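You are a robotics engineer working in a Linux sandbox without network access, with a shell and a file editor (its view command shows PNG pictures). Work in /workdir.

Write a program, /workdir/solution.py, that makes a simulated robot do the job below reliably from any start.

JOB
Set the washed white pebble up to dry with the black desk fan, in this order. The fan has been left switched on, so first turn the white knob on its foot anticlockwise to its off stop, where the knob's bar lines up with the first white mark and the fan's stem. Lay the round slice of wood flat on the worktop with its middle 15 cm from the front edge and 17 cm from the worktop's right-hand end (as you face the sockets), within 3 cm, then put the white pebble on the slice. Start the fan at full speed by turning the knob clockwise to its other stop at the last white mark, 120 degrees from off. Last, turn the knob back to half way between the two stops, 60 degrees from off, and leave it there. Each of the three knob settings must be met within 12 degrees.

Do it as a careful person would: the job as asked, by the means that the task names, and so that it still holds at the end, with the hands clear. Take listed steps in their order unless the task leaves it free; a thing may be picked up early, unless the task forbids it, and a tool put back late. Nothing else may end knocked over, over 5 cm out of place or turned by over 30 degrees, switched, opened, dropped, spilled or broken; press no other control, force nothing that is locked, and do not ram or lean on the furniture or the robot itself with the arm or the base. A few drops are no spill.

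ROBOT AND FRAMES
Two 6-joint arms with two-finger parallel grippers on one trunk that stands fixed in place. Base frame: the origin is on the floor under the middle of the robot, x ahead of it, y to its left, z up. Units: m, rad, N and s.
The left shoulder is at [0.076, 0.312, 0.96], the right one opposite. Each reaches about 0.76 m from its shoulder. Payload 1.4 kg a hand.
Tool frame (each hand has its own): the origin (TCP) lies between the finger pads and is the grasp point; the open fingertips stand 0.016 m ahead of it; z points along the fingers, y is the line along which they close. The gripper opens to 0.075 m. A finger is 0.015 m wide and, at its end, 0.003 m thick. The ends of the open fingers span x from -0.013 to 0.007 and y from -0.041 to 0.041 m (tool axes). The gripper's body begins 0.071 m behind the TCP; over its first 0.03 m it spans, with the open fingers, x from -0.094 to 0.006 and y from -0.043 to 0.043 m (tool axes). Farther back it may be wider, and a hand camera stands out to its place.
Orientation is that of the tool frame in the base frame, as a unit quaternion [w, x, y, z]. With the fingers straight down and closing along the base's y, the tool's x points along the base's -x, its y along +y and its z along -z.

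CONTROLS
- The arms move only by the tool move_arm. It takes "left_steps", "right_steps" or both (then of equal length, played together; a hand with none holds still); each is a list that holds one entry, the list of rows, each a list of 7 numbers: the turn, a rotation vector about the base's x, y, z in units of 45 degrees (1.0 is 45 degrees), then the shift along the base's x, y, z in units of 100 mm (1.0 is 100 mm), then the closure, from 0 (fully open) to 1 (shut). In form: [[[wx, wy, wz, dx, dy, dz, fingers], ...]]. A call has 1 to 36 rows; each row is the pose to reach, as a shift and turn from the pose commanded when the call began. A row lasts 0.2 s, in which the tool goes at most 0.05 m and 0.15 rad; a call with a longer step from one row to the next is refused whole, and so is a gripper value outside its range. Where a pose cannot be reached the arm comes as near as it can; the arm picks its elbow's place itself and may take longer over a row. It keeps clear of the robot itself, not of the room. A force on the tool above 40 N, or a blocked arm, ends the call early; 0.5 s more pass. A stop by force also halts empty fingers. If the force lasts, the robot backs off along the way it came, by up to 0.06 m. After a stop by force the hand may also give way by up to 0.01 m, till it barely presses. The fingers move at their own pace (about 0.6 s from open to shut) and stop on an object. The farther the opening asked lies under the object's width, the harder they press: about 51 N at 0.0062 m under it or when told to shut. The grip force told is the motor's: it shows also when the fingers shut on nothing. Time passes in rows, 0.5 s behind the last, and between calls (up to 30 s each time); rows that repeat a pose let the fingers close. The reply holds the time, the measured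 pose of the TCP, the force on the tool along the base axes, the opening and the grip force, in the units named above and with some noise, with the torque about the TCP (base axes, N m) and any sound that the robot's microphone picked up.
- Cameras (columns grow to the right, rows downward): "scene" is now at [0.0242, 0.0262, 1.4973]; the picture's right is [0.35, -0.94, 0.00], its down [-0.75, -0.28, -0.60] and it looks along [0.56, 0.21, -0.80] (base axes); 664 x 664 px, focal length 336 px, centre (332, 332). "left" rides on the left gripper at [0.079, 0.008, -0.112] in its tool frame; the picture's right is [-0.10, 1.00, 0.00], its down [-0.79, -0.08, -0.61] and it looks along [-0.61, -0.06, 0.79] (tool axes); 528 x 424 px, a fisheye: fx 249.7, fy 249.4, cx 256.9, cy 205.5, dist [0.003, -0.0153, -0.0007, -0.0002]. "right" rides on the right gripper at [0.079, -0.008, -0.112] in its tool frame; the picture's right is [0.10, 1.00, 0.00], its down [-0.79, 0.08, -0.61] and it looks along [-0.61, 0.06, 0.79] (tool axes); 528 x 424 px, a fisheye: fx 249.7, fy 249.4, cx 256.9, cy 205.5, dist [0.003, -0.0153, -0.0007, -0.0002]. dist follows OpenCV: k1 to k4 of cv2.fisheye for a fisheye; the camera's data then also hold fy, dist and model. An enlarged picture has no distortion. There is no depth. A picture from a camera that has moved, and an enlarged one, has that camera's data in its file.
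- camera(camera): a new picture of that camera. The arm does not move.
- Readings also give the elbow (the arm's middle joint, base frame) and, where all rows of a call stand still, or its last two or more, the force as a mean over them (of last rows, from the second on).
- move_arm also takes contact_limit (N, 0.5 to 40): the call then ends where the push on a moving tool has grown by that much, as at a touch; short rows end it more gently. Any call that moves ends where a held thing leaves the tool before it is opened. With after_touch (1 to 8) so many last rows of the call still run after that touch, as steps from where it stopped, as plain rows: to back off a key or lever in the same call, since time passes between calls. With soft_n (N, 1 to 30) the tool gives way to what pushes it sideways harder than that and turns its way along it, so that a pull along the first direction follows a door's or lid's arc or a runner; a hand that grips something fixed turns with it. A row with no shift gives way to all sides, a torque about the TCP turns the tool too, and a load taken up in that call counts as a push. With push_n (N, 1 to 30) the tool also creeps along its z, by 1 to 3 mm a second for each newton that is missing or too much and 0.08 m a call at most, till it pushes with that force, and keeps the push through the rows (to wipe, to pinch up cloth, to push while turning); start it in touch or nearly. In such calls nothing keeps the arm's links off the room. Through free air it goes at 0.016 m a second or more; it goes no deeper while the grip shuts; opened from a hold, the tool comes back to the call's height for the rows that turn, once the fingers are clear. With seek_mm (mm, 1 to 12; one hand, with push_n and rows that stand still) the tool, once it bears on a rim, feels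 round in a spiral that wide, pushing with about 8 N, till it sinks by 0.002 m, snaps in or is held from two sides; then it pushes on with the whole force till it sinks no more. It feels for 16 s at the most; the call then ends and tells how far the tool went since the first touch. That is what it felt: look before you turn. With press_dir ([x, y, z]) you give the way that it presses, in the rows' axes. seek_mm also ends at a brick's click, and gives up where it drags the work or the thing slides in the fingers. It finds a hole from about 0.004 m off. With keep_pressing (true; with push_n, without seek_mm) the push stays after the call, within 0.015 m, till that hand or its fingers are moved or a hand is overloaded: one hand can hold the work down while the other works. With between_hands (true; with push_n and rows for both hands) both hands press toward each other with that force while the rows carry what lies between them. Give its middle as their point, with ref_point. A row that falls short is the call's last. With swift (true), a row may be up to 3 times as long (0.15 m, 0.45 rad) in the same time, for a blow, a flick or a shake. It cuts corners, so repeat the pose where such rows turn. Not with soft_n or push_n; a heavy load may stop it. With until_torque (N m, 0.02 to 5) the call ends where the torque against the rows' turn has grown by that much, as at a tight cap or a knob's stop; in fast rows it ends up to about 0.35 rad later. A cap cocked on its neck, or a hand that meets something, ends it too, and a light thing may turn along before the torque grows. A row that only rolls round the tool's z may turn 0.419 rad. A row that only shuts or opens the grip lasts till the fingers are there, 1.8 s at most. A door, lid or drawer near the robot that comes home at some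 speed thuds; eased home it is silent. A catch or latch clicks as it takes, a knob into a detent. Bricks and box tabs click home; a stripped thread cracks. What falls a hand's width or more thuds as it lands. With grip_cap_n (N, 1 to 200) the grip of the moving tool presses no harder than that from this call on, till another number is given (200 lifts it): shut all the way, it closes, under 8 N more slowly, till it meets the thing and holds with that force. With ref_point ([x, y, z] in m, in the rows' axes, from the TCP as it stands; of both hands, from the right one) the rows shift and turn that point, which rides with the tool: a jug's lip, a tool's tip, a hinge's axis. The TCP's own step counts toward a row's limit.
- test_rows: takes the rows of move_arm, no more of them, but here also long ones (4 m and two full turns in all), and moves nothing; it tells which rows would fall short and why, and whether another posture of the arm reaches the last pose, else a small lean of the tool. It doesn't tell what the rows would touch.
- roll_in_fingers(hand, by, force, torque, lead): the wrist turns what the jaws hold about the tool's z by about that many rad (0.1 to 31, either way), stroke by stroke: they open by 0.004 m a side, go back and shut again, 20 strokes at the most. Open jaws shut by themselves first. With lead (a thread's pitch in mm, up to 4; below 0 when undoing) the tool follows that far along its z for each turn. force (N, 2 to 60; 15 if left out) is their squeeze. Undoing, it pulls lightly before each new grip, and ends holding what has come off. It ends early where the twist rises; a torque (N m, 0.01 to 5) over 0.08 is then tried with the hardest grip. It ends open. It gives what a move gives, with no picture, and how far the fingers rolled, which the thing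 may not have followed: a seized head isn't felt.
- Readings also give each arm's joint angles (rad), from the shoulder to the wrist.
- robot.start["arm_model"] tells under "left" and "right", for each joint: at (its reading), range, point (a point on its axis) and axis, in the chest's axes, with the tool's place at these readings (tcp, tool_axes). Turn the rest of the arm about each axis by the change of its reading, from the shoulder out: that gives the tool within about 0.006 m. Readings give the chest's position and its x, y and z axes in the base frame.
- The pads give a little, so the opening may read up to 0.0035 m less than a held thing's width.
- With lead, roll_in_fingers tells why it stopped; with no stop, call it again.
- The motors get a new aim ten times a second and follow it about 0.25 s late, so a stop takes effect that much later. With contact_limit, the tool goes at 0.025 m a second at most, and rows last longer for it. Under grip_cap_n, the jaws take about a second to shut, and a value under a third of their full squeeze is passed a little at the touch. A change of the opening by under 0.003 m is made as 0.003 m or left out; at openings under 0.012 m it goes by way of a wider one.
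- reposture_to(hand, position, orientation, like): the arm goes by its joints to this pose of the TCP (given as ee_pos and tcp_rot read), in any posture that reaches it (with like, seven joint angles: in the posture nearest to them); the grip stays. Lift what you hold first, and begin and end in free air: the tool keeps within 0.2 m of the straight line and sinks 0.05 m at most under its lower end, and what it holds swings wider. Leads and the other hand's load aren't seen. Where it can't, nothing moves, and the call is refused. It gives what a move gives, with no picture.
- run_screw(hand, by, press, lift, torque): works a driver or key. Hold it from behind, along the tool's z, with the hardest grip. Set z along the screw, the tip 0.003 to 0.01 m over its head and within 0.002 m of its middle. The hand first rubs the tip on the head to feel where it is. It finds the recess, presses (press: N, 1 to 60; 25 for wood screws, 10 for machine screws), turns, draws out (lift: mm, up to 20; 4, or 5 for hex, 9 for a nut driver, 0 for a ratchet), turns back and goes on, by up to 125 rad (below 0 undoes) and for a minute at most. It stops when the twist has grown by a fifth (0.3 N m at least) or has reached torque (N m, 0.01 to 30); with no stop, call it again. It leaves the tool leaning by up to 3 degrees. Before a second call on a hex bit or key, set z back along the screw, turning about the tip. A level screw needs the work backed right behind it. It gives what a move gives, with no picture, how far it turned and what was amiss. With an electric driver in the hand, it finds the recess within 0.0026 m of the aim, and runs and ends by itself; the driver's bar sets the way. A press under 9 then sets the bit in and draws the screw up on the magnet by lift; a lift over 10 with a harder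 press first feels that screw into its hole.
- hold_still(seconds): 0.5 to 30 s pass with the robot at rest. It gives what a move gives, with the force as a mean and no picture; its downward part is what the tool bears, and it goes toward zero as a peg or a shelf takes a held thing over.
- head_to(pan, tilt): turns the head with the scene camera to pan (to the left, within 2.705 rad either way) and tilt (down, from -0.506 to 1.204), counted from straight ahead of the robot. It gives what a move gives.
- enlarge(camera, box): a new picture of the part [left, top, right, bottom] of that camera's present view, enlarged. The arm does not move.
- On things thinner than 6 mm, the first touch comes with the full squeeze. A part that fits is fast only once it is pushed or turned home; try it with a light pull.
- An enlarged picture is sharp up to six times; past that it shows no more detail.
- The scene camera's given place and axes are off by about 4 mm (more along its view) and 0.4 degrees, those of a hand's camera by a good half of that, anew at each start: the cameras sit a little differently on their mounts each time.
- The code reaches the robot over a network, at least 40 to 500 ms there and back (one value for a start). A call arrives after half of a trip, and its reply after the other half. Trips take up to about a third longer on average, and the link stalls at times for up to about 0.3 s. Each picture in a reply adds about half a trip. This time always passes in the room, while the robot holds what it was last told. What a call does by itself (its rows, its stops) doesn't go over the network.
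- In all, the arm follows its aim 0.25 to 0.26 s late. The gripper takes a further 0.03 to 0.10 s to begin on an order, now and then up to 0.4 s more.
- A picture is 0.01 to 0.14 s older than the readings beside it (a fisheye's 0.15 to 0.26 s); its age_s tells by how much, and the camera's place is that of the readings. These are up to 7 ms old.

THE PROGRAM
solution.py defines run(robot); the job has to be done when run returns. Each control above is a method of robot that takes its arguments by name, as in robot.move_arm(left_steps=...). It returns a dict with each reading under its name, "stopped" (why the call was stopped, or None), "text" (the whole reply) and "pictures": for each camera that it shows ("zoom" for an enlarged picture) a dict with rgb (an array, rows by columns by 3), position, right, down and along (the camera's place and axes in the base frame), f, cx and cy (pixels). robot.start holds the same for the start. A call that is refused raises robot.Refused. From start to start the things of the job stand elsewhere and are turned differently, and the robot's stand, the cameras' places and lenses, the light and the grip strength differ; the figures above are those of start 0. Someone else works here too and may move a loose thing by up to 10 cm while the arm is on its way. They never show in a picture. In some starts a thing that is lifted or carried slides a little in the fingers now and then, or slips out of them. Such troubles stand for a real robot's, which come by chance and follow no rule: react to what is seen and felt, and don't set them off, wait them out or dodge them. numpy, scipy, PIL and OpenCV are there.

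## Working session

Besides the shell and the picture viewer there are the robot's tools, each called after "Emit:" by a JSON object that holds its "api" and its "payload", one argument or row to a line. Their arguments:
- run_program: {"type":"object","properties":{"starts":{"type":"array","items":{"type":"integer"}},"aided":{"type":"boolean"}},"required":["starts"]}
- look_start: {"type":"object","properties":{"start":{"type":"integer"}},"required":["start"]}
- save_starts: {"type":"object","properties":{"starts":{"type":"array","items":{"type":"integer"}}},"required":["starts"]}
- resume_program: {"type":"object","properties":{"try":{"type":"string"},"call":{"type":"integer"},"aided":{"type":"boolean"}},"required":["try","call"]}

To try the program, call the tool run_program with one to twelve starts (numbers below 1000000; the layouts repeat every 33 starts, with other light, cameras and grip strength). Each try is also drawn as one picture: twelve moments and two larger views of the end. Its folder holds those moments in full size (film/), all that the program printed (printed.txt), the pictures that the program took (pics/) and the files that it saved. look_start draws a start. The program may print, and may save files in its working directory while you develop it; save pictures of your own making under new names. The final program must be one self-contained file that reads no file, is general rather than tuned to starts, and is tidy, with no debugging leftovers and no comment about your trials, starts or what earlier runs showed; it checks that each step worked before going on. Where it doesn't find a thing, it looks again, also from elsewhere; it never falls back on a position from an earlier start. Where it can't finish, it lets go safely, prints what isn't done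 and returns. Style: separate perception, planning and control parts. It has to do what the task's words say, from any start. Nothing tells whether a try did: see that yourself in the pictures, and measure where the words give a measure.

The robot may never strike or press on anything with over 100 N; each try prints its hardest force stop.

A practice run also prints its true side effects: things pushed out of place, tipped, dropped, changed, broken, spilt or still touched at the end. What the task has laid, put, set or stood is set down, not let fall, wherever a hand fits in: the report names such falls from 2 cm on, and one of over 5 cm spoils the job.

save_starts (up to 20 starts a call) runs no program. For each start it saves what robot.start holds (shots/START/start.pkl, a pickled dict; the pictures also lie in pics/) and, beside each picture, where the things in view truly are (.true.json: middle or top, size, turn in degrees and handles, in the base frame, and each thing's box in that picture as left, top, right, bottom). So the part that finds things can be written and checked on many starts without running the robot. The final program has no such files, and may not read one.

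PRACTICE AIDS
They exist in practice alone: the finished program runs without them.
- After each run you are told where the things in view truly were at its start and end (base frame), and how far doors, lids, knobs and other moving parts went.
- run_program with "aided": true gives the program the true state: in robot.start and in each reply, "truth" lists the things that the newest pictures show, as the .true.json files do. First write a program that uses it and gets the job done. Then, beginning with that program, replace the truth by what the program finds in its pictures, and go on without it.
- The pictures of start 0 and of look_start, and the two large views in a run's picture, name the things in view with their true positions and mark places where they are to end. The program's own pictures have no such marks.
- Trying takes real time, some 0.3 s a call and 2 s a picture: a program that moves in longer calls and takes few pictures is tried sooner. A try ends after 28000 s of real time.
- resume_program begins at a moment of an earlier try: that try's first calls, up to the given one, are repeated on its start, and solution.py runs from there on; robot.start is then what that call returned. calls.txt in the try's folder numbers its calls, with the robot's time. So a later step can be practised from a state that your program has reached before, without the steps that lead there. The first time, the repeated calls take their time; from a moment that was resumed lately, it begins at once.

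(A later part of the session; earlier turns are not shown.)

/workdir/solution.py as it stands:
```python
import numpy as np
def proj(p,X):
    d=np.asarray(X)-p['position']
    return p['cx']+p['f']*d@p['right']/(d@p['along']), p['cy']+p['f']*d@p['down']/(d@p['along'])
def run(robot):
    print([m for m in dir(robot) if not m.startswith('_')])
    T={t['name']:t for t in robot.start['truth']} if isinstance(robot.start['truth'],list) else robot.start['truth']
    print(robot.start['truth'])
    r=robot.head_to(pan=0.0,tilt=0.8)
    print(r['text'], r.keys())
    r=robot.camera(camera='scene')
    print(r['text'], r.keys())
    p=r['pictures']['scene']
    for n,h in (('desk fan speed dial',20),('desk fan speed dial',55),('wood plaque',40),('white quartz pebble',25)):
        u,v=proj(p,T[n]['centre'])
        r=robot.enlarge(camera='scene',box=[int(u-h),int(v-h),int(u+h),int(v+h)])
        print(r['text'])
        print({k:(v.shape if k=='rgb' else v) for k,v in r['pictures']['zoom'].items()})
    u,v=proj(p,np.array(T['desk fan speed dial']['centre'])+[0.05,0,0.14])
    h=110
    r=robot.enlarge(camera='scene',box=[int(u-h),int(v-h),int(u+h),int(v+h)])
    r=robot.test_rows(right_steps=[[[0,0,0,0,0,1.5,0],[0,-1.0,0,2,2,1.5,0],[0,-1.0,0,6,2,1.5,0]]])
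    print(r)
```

```bash
cd /workdir; ls -R runs/003_start0 | head -50; head -c 1500 runs/003_start0/printed.txt | cut -c1-400; cat runs/003_start0/calls.txt; python3 -c "
from PIL import Image
import glob
fs=sorted(glob.glob('runs/003_start0/pics/*zoom*.png'))
print(fs)
im=Image.new('RGB',(3*664,2*664))
for j,f in enumerate(fs): im.paste(Image.open(f),(664*(j%3),664*(j//3)))
im.save('view/a.jpg',quality=92)
"
```

```text
runs/003_start0:
calls.txt
film
film.png
pics
printed.txt
solution.py

runs/003_start0/film:
00_0s.png
01_0s.png
02_0s.png
03_2s.png
04_2s.png
05_2s.png
06_2s.png
07_2s.png
08_2s.png
09_6s.png
10_6s.png
11_6s.png

runs/003_start0/pics:
000_left.json
000_left.png
000_right.json
000_right.png
000_scene.json
000_scene.png
002_scene.json
002_scene.png
003_zoom.json
003_zoom.png
004_zoom.json
004_zoom.png
005_zoom.json
005_zoom.png
006_zoom.json
006_zoom.png
007_zoom.json
007_zoom.png
['Refused', 'start']
[{'name': 'desk fan speed dial', 'centre': [0.663, 0.02, 0.957], 'handles': [[0.663, 0.02, 0.956]], 'moves': 'turns', 'axis': [0.0, 0.0, -1.0], 'pivot': [0.663, 0.02, 0.946], 'now': 85.0, 'shut_open': [0.0, 120.0]}, {'name': 'wood plaque', 'centre': [0.418, 0.189, 0.916], 'size': [0.1, 0.1, 0.012], 'yaw': 130.0, 'tilt': 0, 'foot_top_z': [0.91, 0.922]}, {'name': 'spot before the fan', 'top': [0.448
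clock: 1.5
left_ee_pos: [0.2378, 0.4614, 1.0341]
left_tcp_rot: [0.004, -0.002, 1.0, 0.0]
left_contact_force: [0.2, 0.7, 0.5]
left_torque: [0.02, -0.01, -0.02]
left_finger_gap: 0.075
left_grip_force: 0.1
left_joint angles: [-0.632, 0.024, 0.0, 1.585, 1.529, 1.567, -0.627]
left_elbow: [0.081, 0.3159, 1.2238]
right_ee_pos: [0.3969, -0.2965, 0.8841]
right_tcp_rot: [0.0, -0.004, 1.0, 0.005]
right_contact_force: [-0.4, 0.5, 0.5]
right_torque: [0.03, -0.04, -0.01]
right_finger_gap: 0.075
right_gr
1 1.5 s head_to
2 1.9 s camera
3 2.5 s enlarge
4 3.1 s enlarge
5 3.8 s enlarge
6 4.3 s enlarge
7 4.9 s enlarge
8 5.5 s test_rows
['runs/003_start0/pics/003_zoom.png', 'runs/003_start0/pics/004_zoom.png', 'runs/003_start0/pics/005_zoom.png', 'runs/003_start0/pics/006_zoom.png', 'runs/003_start0/pics/007_zoom.png']
```

View /workdir/view/a.jpg

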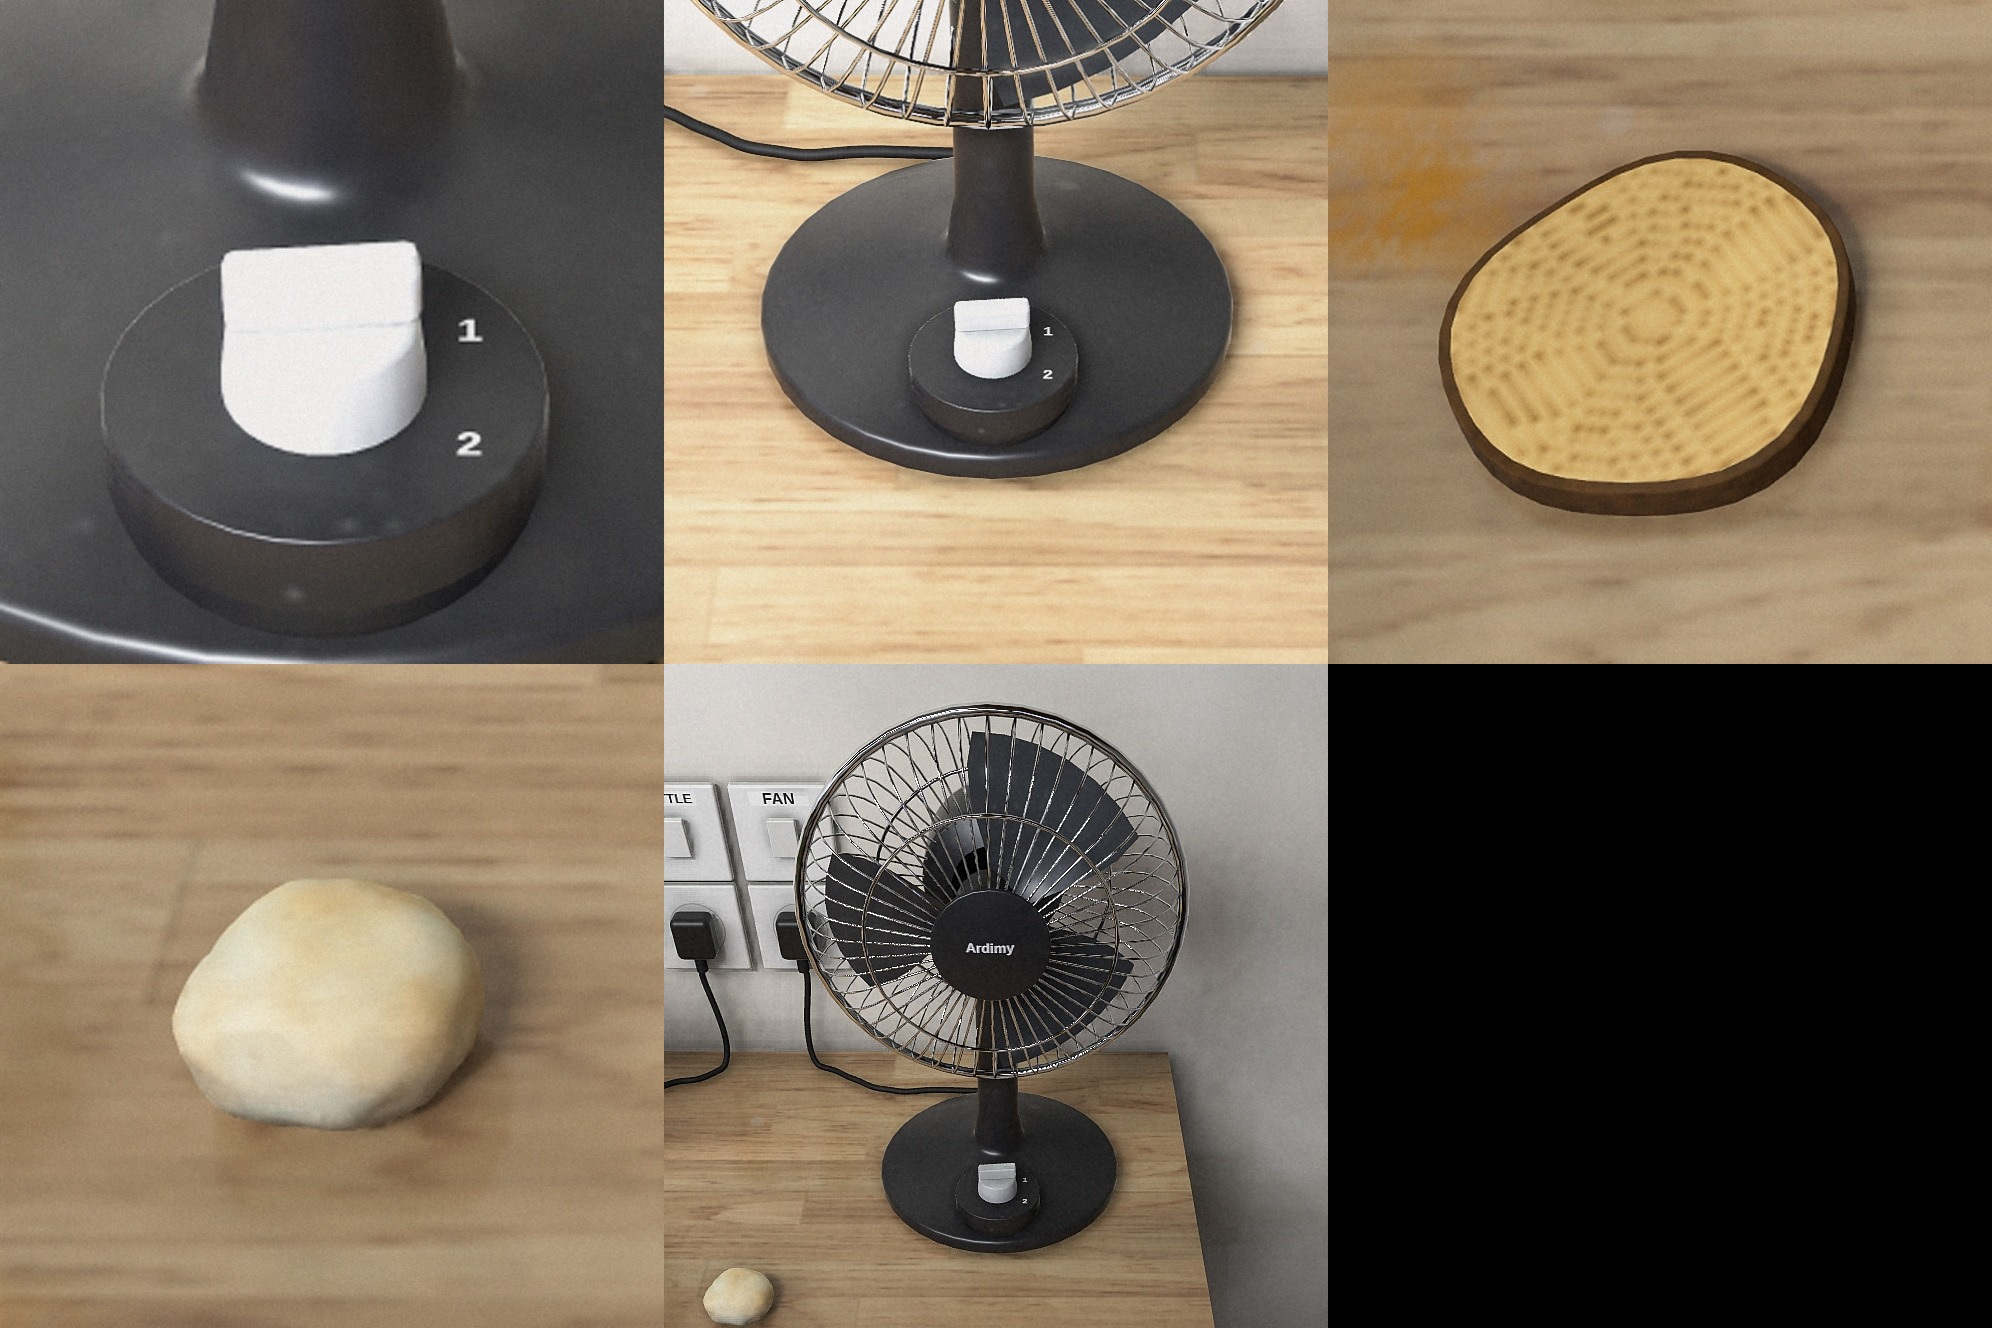

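View /workdir/runs/003_start0/film.png

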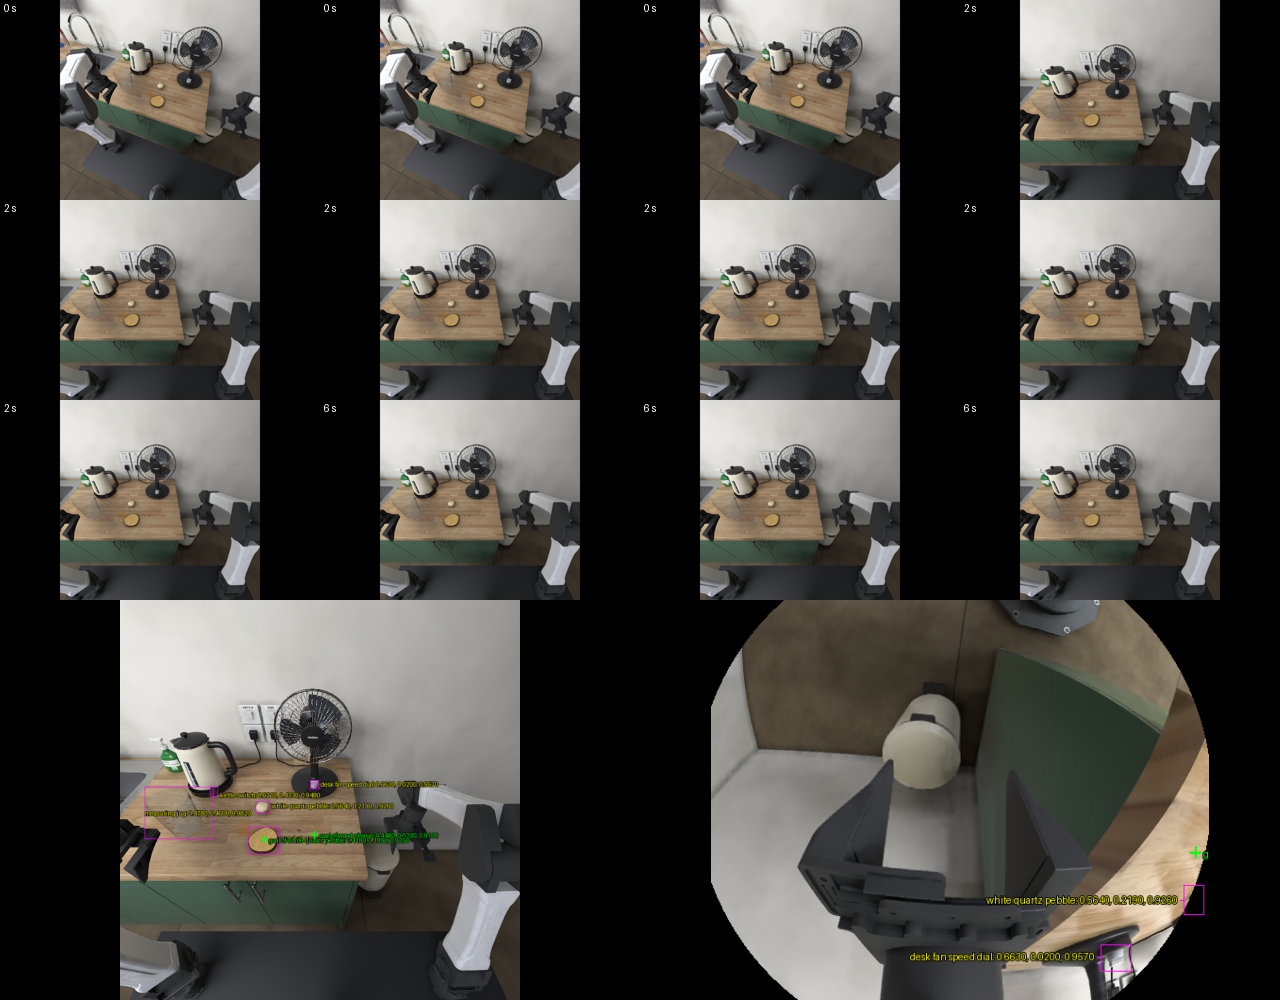

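```bash
cd /workdir; cat > dev/lib0.py <<'E'
import numpy as np, pickle, cv2
from scipy.spatial.transform import Rotation as Rot
np.set_printoptions(precision=4,suppress=True,linewidth=200)
def q2R(q): return Rot.from_quat([q[1],q[2],q[3],q[0]]).as_matrix()
def toolR(az,pitch,roll=0):
    "az: heading of the fingers; pitch: from straight down; roll about tool z (degrees)"
    R0=np.diag([-1.,1,-1])
    return Rot.from_euler('z',az,degrees=True).as_matrix()@Rot.from_euler('y',-pitch,degrees=True).as_matrix()@R0@Rot.from_euler('z',roll,degrees=True).as_matrix()
def proj(p,X):
    d=np.asarray(X)-p['position']
    x,y,z=d@p['right'],d@p['down'],d@p['along']
    if p.get('model')=='fisheye':
        r=np.hypot(x,y); t=np.arctan2(r,z); k=p['dist']
        td=t*(1+k[0]*t**2+k[1]*t**4+k[2]*t**6+k[3]*t**8)
        return np.stack([p['cx']+p['f']*td*x/r,p['cy']+p['fy']*td*y/r],-1)
    return np.stack([p['cx']+p['f']*x/z, p['cy']+p['f']*y/z],-1)
def ray(p,uv):
    uv=np.asarray(uv,float)
    x=(uv[...,0]-p['cx'])/p['f']; y=(uv[...,1]-p['cy'])/p.get('fy',p['f'])
    z=np.ones_like(x)
    if p.get('model')=='fisheye':
        td=np.hypot(x,y); t=td.copy(); k=p['dist']
        for _ in range(10): t=td/(1+k[0]*t**2+k[1]*t**4+k[2]*t**6+k[3]*t**8)
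        x,y,z=x/td*np.sin(t),y/td*np.sin(t),np.cos(t)
    d=x[...,None]*p['right']+y[...,None]*p['down']+z[...,None]*p['along']
    return d/np.linalg.norm(d,axis=-1,keepdims=True)
def onz(p,uv,z):
    d=ray(p,uv); return p['position']+d*((z-p['position'][2])/d[...,2:3])
class Arm:
    def __init__(s,robot,side):
        s.robot=robot; s.side=side; s.r=robot.start; s.cp=s.pos.copy(); s.cR=s.R.copy(); s.g=0.; s.log=[]
    pos=property(lambda s:np.array(s.r[s.side+'_ee_pos']))
    R=property(lambda s:q2R(s.r[s.side+'_tcp_rot']))
    def play(s,poses,**kw):
        rows=[[*(Rot.from_matrix(R@s.cR.T).as_rotvec()/(np.pi/4)),*((p-s.cp)*10),g] for p,R,g in poses]
        rows=[[float(v) for v in r] for r in rows]
        r=s.robot.move_arm(**{s.side+'_steps':[rows]},**kw)
        s.r=r; s.cp,s.cR,s.g=np.array(poses[-1][0]),poses[-1][1],poses[-1][2]
        print('mv',s.side,'cmd',s.cp,'err',(s.pos-s.cp)*1000,'rot',np.degrees(Rot.from_matrix(s.R@s.cR.T).as_rotvec()).round(1),'F',r[s.side+'_contact_force'],'T',r[s.side+'_torque'],'gap',r[s.side+'_finger_gap'],r[s.side+'_grip_force'],'q',r[s.side+'_joint angles'],r['stopped'],list(r['pictures']),'t',r['clock'])
        extra=[l for l in r['text'].split('\n') if not l.startswith(('left_','right_','clock','chest','head'))]
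        if extra: print('   ',extra)
        return r
    def go(s,p=None,R=None,g=None,step=0.03,rstep=0.12,hold=1,**kw):
        p=s.cp if p is None else np.array(p,float); R=s.cR if R is None else R; g=s.g if g is None else g
        w=Rot.from_matrix(R@s.cR.T).as_rotvec()
        n=max(1,int(np.ceil(max(np.linalg.norm(p-s.cp)/step,np.linalg.norm(w)/rstep))))
        poses=[(s.cp+(p-s.cp)*k/n,Rot.from_rotvec(w*k/n).as_matrix()@s.cR,g) for k in range(1,n+1)]+[(p,R,g)]*hold
        for i in range(0,len(poses),36): r=s.play(poses[i:i+36],**kw)
        return r
SHOTS={}
def keep(name,r):
    SHOTS[name]=r
    with open('shots.pkl','wb') as f: pickle.dump(SHOTS,f)
    return r
def zoom(robot,p,X,h,cam='scene'):
    u,v=proj(p,X); H,W=p['rgb'].shape[:2]
    hy=h*H/W
    u=np.clip(u,h,W-h); v=np.clip(v,hy,H-hy)
    return robot.enlarge(camera=cam,box=[int(u-h),int(v-hy),int(u+h),int(v+hy)])
E
cat > dev/e1.py <<'E'
def run(robot):
    A=Arm(robot,'right')
    robot.head_to(pan=-0.2,tilt=0.8)
    p=keep('scene',robot.camera(camera='scene'))['pictures']['scene']
    A.go([0.397,-0.30,1.02])
    A.go([0.40,-0.2,1.10],toolR(15,50,0))
    P=np.array([0.42,-0.15,1.15])
    view=P-p['position']; view/=np.linalg.norm(view)
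    # tool y along the line of sight
    for name,z in (('side',np.array([0.8,0.3,0.5])),):
        y=view; z=z-y*(z@y); z/=np.linalg.norm(z)
        R=np.stack([np.cross(y,z),y,z],1)
        A.go(P+[0.04,0,0.03],R)
        keep(name,zoom(robot,p,A.pos+A.R@[0,0,-0.09],130))
        A.go(g=1,hold=5)
        keep(name+'_shut',zoom(robot,p,A.pos+A.R@[0,0,-0.09],130))
        keep(name+'_shut_tip',zoom(robot,p,A.pos+A.R@[0,0,-0.02],50))
        keep(name+'_hand',robot.camera(camera='right'))
        A.go(g=0,hold=3)
    x=view; z=np.array([0.8,0.3,0.5]); z=z-x*(z@x); z/=np.linalg.norm(z)
    A.go(P+[0.04,0,0.03],np.stack([x,np.cross(z,x),z],1))
    keep('top',zoom(robot,p,A.pos+A.R@[0,0,-0.09],130))
    keep('top_hand',robot.camera(camera='right'))
    A.go(g=1,hold=5)
    keep('top_shut',zoom(robot,p,A.pos+A.R@[0,0,-0.09],130))
    A.go(g=0,hold=3)
    A.go([0.56,-0.12,1.02],toolR(25,60,0))
    keep('pre',zoom(robot,p,A.pos+A.R@[0,0,-0.03],110))
    keep('pre_hand',robot.camera(camera='right'))
    for d in ([0.005,0,0],[0.005,0,0],[-0.005,0,0],[-0.005,0,0],[0,0.005,0],[0,0.005,0],[0,-0.005,0],[0,-0.005,0],[0,0,0.005],[0,0,0.005],[0,0,-0.005],[0,0,-0.005],[0,0,-0.005]):
        A.go(A.cp+d)
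    A.go([0.60,-0.24,1.08],toolR(40,80,0))
    keep('fan_hand',robot.camera(camera='right'))
    A.go([0.62,-0.24,1.08],toolR(40,80,-90))
    keep('fan_hand2',robot.camera(camera='right'))
    keep('scene2',robot.camera(camera='scene'))
E
cat dev/lib0.py dev/e1.py > solution.py
```

```text
(no output)
```

Emit:
{"api": "run_program", "payload": {
  "starts": [0],
  "aided": true
}}

```text
start 0: the program ran to its end; ended at 57 s after 38 calls; force stops 0; side effects: none; picture: runs/004_start0/film.png
truly, at the start (base frame, m): desk fan speed dial middle [0.663, 0.02, 0.957], turned to 85.0 degrees (shut 0.0, open 120.0); wood plaque middle [0.418, 0.189, 0.916], turned 130.0 degrees; spot before the fan top [0.448, 0.02, 0.91], turned 0.0 degrees; white quartz pebble middle [0.564, 0.219, 0.926], turned 96.0 degrees; measuring jug middle [0.478, 0.46, 0.982], turned -90.0 degrees; kettle switch middle [0.621, 0.423, 0.948], turned to 0.0 degrees (shut 0.0, open 14.0)
truly, at the end (base frame, m): desk fan speed dial middle [0.663, 0.02, 0.957], turned to 85.0 degrees (shut 0.0, open 120.0); wood plaque middle [0.418, 0.189, 0.916], turned 130.0 degrees; spot before the fan top [0.448, 0.02, 0.91], turned 0.0 degrees; white quartz pebble middle [0.564, 0.219, 0.926], turned 96.0 degrees; measuring jug middle [0.478, 0.46, 0.982], turned -90.0 degrees; desk fan middle [0.733, 0.02, 1.109], turned -90.0 degrees; desk fan vanes middle [0.691, 0.02, 1.175], turned to 55.8 degrees (shut 0.0, open 180.0); kettle switch middle [0.621, 0.423, 0.948], turned to 0.0 degrees (shut 0.0, open 14.0)
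truly, parts that move: desk fan speed dial turns from 0 (shut) to 120 (open) degrees: 85 at the start, 85 to 85 on the way, 85 at the end; kettle switch turns from 0 (shut) to 14 (open) degrees: 0 at the start, 0 to 0 on the way, 0 at the end; desk fan vanes turns from 0 (shut) to 180 (open) degrees: 55.8 at the start, 55.8 to 55.8 on the way, 55.8 at the end
turn about the tool's z of: [1.92, -2.269]"]
mv right cmd [ 0.56  -0.115  1.02 ] err [-14.2  -9.9 -32.1] rot [18.9 22.9  3.5] F [1.7, 0.3, -0.1] T [0.0, 0.02, -0.01] gap 0.075 0.0 q [0.175, 0.447, 0.0, 1.48, 0.414, 1.056, 0.161] None [] t 41.9
    ["right joints allow a turn about the tool's z of: [1.92, -2.269]"]
mv right cmd [ 0.56 -0.12  1.02] err [-12.4 -10.1 -31.7] rot [18.8 22.4  3. ] F [1.6, 0.4, -1.0] T [0.02, -0.03, -0.05] gap 0.075 0.0 q [0.164, 0.445, 0.0, 1.48, 0.414, 1.056, 0.155] None [] t 43.2
    ["right joints allow a turn about the tool's z of: [1.92, -2.269]"]
mv right cmd [ 0.56  -0.12   1.025] err [-12.9 -11.7 -35.4] rot [18.8 22.8  2.9] F [0.8, 0.1, -2.3] T [0.01, -0.03, -0.06] gap 0.075 0.0 q [0.161, 0.443, 0.0, 1.475, 0.426, 1.054, 0.154] None [] t 44.4
    ["right joints allow a turn about the tool's z of: [1.92, -2.269]"]
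mv right cmd [ 0.56 -0.12  1.03] err [-12.9 -11.7 -35.9] rot [18.8 22.7  2.9] F [0.0, -0.1, -1.2] T [-0.03, -0.02, -0.05] gap 0.075 0.1 q [0.161, 0.442, 0.0, 1.459, 0.443, 1.054, 0.154] None [] t 45.7
    ["right joints allow a turn about the tool's z of: [1.92, -2.269]"]
mv right cmd [ 0.56  -0.12   1.025] err [-11.8 -11.3 -30.5] rot [18.8 22.4  3. ] F [4.8, 0.6, 0.7] T [0.01, 0.07, -0.04] gap 0.075 0.0 q [0.162, 0.443, 0.0, 1.461, 0.436, 1.054, 0.154] None [] t 47.0
    ["right joints allow a turn about the tool's z of: [1.92, -2.269]"]
mv right cmd [ 0.56 -0.12  1.02] err [-12.3 -11.5 -29.2] rot [18.8 22.4  3. ] F [-2.3, -0.1, -1.0] T [-0.03, -0.01, -0.02] gap 0.075 0.0 q [0.161, 0.443, 0.0, 1.477, 0.421, 1.054, 0.152] None [] t 48.3
    ["right joints allow a turn about the tool's z of: [1.92, -2.269]"]
mv right cmd [ 0.56  -0.12   1.015] err [-11.7 -11.7 -26.2] rot [18.9 22.2  3.2] F [3.2, 0.5, 0.9] T [-0.01, 0.04, -0.04] gap 0.075 0.1 q [0.161, 0.442, 0.0, 1.487, 0.407, 1.054, 0.152] None [] t 49.5
    ["right joints allow a turn about the tool's z of: [1.92, -2.269]"]
mv right cmd [ 0.6  -0.24  1.08] err [-11.3 -12.7 -23.6] rot [10.4 23.7 11.8] F [-8.8, 4.2, -2.7] T [-0.05, -0.05, -0.08] gap 0.075 0.0 q [-0.183, 0.599, 0.0, 1.147, 0.552, 0.48, -0.223] None [] t 51.6
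    ["right joints allow a turn about the tool's z of: [2.269, -1.745]"]
mv right cmd [ 0.62 -0.24  1.08] err [-11.2 -11.4 -30.4] rot [  4.   25.4 -15.4] F [5.2, -0.8, 1.5] T [0.04, 0.09, 0.04] gap 0.075 0.0 q [0.031, 0.29, 0.0, 1.651, 0.187, 1.129, -1.499] None [] t 56.1
    ["right joints allow a turn about the tool's z of: [3.665, -0.524]"]
```

```bash
cd /workdir; ls runs/004_start0; head -24 runs/004_start0/printed.txt | cut -c1-420; cat > dev/sheet.py <<'E'
import sys,pickle
from PIL import Image,ImageDraw
def sheet(imgs,out,cols=3,size=None):
    w=size or max(i.shape[1] for _,i in imgs); h=max(int(i.shape[0]*w/i.shape[1]) if size else i.shape[0] for _,i in imgs)
    rows=(len(imgs)+cols-1)//cols
    im=Image.new('RGB',(cols*w,rows*h))
    for j,(n,i) in enumerate(imgs):
        a=Image.fromarray(i)
        if size: a=a.resize((w,int(i.shape[0]*w/i.shape[1])),Image.LANCZOS)
        ImageDraw.Draw(a).text((4,4),str(n),fill=(255,0,0),font_size=18)
        im.paste(a,(w*(j%cols),h*(j//cols)))
    im.save(out,quality=90)
if __name__=='__main__':
    S=pickle.load(open(sys.argv[1]+'/shots.pkl','rb'))
    names=sys.argv[2:] or list(S)
    sheet([(n,list(S[n]['pictures'].values())[0]['rgb']) for n in names],'view/a.jpg',cols=3,size=560)
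E
python3 dev/sheet.py runs/004_start0 side side_shut side_shut_tip side_hand top top_hand pre pre_hand fan_hand2
```

```text
calls.txt
film
film.png
pics
printed.txt
shots.pkl
solution.py
mv right cmd [ 0.397 -0.3    1.02 ] err [ -0.1   0.3 -11.9] rot [-0.   0.1 -0.1] F [-3.5, 1.0, -2.1] T [0.0, 0.01, -0.04] gap 0.075 0.0 q [-0.003, 0.447, 0.0, 1.164, 1.532, 1.56, -0.009] None [] t 4.0
    ['right hand out of reach, approached as far as the arm can: row 5 (row 5: joint 4 at its end (1 is at the shoulder); short by 0.011 m and 0.0 rad)', "right joints allow a turn about the tool's z of: [2.094, -2.094]"]
mv right cmd [ 0.4 -0.2  1.1] err [ -1.2  -1.1 -10.9] rot [0.2 0.2 0.5] F [1.5, -0.8, 0.9] T [-0.01, -0.01, 0.05] gap 0.075 0.1 q [0.286, -0.255, 0.0, 1.817, 0.71, 1.58, 0.016] None [] t 6.7
    ["right joints allow a turn about the tool's z of: [2.094, -2.094]"]
mv right cmd [ 0.46 -0.15  1.18] err [-13.  -10.8 -22.2] rot [22.2 19.1 -1.3] F [-0.4, 0.7, 0.9] T [0.02, 0.04, -0.05] gap 0.075 0.0 q [0.609, 0.08, 0.0, 2.508, -1.531, 1.993, -1.808] None [] t 11.0
    ['right hand out of reach, approached as far as the arm can: row 17 (row 17: joint 4 at its end (1 is at the shoulder); short by 0.005 m and 0.157 rad)', "right joints allow a turn about the tool's z of: [3.491, 0.0]"]
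mv right cmd [ 0.46 -0.15  1.18] err [-12.8 -11.2 -22.3] rot [22.2 19.  -1.5] F [-1.2, 0.0, 1.3] T [0.02, 0.0, -0.02] gap 0.0 37.0 q [0.607, 0.08, 0.0, 2.508, -1.531, 1.993, -1.81] None [] t 14.2
    ["right joints allow a turn about the tool's z of: [3.491, 0.0]"]
mv right cmd [ 0.46 -0.15  1.18] err [-13.  -10.8 -22.3] rot [22.1 19.  -1.4] F [-1.7, -0.6, 2.0] T [0.01, 0.06, 0.01] gap 0.0745 0.0 q [0.609, 0.08, 0.0, 2.508, -1.531, 1.993, -1.813] None [] t 18.1
    ["right joints allow a turn about the tool's z of: [3.491, 0.0]"]
mv right cmd [ 0.46 -0.15  1.18] err [-13.2 -12.2 -29.2] rot [ 2.3 22.5 18.6] F [-2.0, 1.1, -0.7] T [-0.04, -0.01, -0.06] gap 0.0745 0.1 q [0.18, -0.251, 0.0, 2.527, -1.108, 1.129, -0.112] None [] t 21.9
    ["right joints allow a turn about the tool's z of: [2.094, -1.745]"]
mv right cmd [ 0.46 -0.15  1.18] err [-12.9 -11.6 -27.6] rot [ 2.1 22.2 18.9] F [-1.1, 0.3, -1.5] T [0.04, 0.01, 0.0] gap 0.0 39.5 q [0.18, -0.248, 0.0, 2.524, -1.114, 1.124, -0.112] None [] t 25.6
    ["right joints allow a turn about the tool's z of: [2.094, -1.745]"]
mv right cmd [ 0.46 -0.15  1.18] err [-12.7 -11.4 -27. ] rot [ 2.3 22.1 19. ] F [-2.3, 1.0, 0.4] T [0.0, 0.05, 0.06] gap 0.075 0.0 q [0.18, -0.248, 0.0, 2.522, -1.115, 1.124, -0.11] None [] t 28.3
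    ["right joints allow a turn about the tool's z of: [2.094, -1.745]"]
mv right cmd [ 0.56 -0.12  1.02] err [-12.  -11.  -23.2] rot [18.8 21.   3.7] F [-4.4, 0.2, -1.0] T [-0.02, -0.05, 0.01] gap 0.075 0.1 q [0.162, 0.426, 0.0, 1.487, 0.403, 1.052, 0.147] None [] t 31.6
    ["right joints allow a turn about the tool's z of: [1.92, -2.269]"]
mv right cmd [ 0.565 -0.12   1.02 ] err [-13.  -10.5 -23.3] rot [18.8 20.9  3.7] F [-5.4, -0.7, -1.1] T [-0.04, -0.09, -0.02] gap 0.075 0.0 q [0.162, 0.442, 0.0, 1.466, 0.407, 1.052, 0.147] None [] t 34.0
    ["right joints allow a turn about the tool's z of: [1.92, -2.269]"]
mv right cmd [ 0.57 -0.12  1.02] err [-13.2 -11.1 -23.1] rot [18.8 20.9  3.6] F [-4.7, -0.1, -1.8] T [-0.01, -0.03, -0.03] gap 0.075 0.0 q [0.159, 0.461, 0.0, 1.436, 0.417, 1.052, 0.147] None [] t 35.3
    ["right joints allow a turn about the tool's z of: [1.92, -2.269]"]
mv right cmd [ 0.565 -0.12   1.02 ] err [-10.  -11.2 -26.2] rot [18.8 21.4  3.5] F [4.1, 0.5, 0.2] T [-0.06, -0.01, 0.01] gap 0.075 0.0 q [0.159, 0.459, 0.0, 1.447, 0.417, 1.052, 0.147] None [] t 36.6
    ["right joints allow a turn about the tool's z of: [1.92, -2.269]"]
```

View /workdir/view/a.jpg

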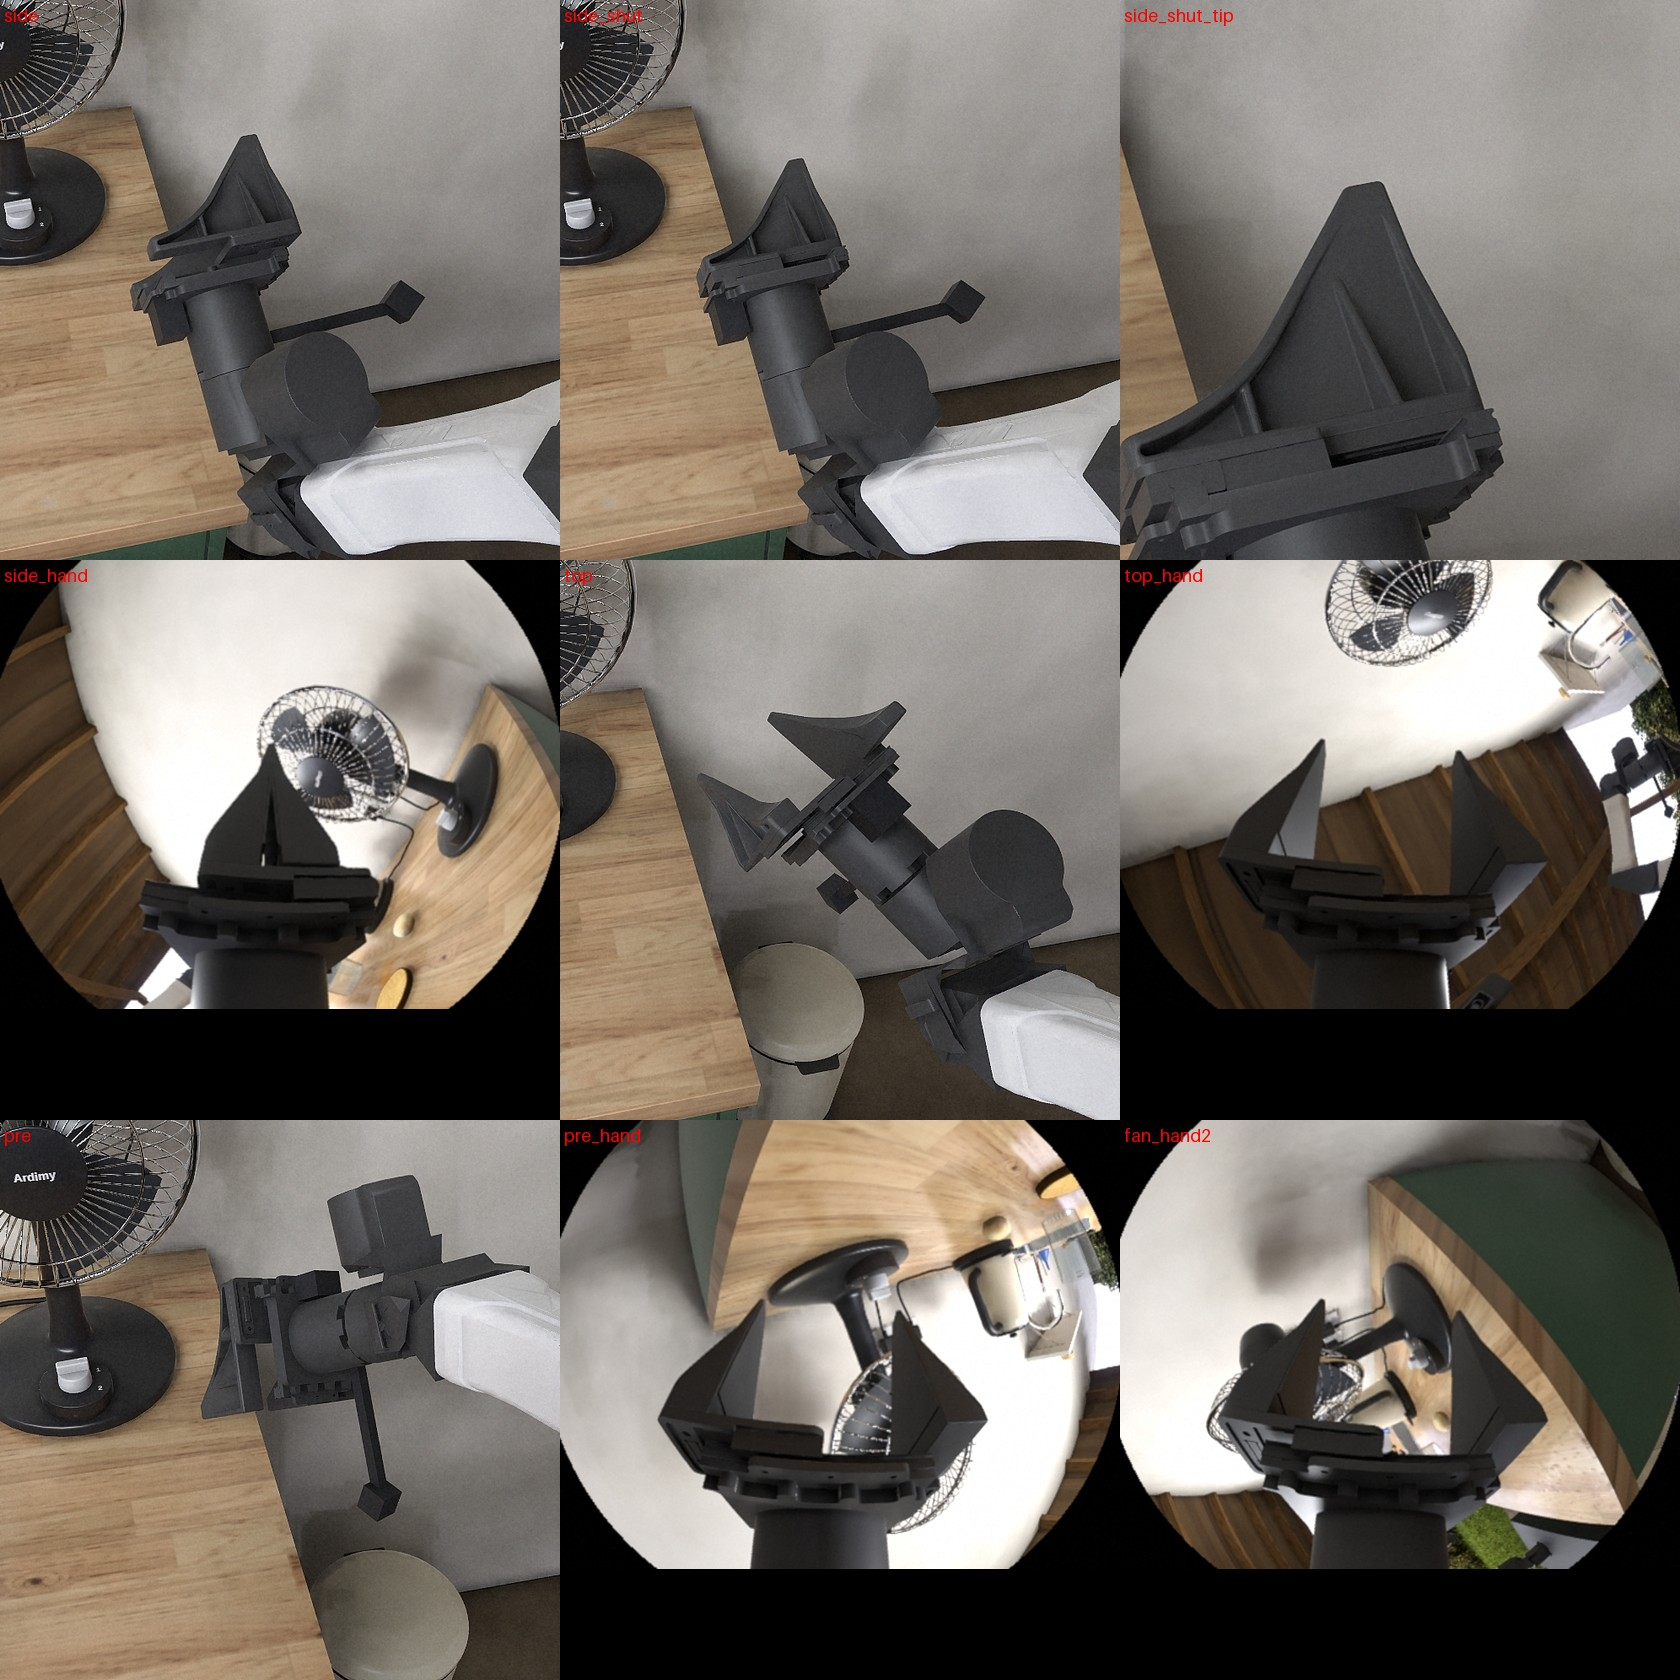

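```bash
cd /workdir; cat > dev/prof.py <<'E'
import sys; sys.path.insert(0,'dev')
from lib0 import *
from PIL import Image,ImageDraw
S=pickle.load(open('runs/004_start0/shots.pkl','rb'))
outs=[]
for n,ax,off in (('side_shut',0,0.0),('top',1,-0.044)):
    r=S[n]; p=r['pictures']['zoom']; s=S[n] if 'right_ee_pos' in r else None
    print(n,[k for k in r if k!='truth'])
    st=S['side_shut'] 
    cam=S['side_hand' if ax==0 else 'top_hand']['pictures']['right']
    c0=pickle.load(open('shots/0/start.pkl','rb')); R0=q2R(c0['right_tcp_rot']); pc=c0['pictures']['right']
    Rc0=np.stack([pc['right'],pc['down'],pc['along']],1); Rtc=R0.T@Rc0; ptc=R0.T@(pc['position']-c0['right_ee_pos'])
    R=np.stack([cam['right'],cam['down'],cam['along']],1)@Rtc.T; P=cam['position']-R@ptc
    print(P,ptc)
    k=2500
    a,z=np.meshgrid(np.arange(-0.16,0.16,1/k),np.arange(0.05,-0.29,-1/k))
    X=np.stack([a,a*0+off,z],-1) if ax==0 else np.stack([a*0+off,a,z],-1)
    uv=proj(p,X@R.T+P).astype(np.float32)
    im=cv2.remap(p['rgb'],uv[...,0],uv[...,1],cv2.INTER_LINEAR)
    im=(255*(im/255)**0.6).astype(np.uint8)
    im=Image.fromarray(im); d=ImageDraw.Draw(im)
    for t in np.arange(-0.16,0.161,0.02): d.line([(t+0.16)*k,0,(t+0.16)*k,2000],fill=(0,200,255)); d.text(((t+0.16)*k+2,2),f'{t*1000:.0f}',fill=(255,0,0))
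    for t in np.arange(0.04,-0.29,-0.02): d.line([0,(0.05-t)*k,2000,(0.05-t)*k],fill=(0,200,255)); d.text((2,(0.05-t)*k+2),f'{t*1000:.0f}',fill=(255,0,0))
    outs.append(np.array(im))
Image.fromarray(np.hstack(outs)).save('view/a.jpg',quality=92)
E
python3 dev/prof.py
```

```text
side_shut ['stopped', 'text', '2.55 times; it has an f, cx and cy of its own', 'pictures']
[ 0.4468 -0.1611  1.157 ] [ 0.0798 -0.0082 -0.1116]
top ['stopped', 'text', '2.55 times; it has an f, cx and cy of its own', 'pictures']
[ 0.4462 -0.1625  1.1504] [ 0.0798 -0.0082 -0.1116]
```

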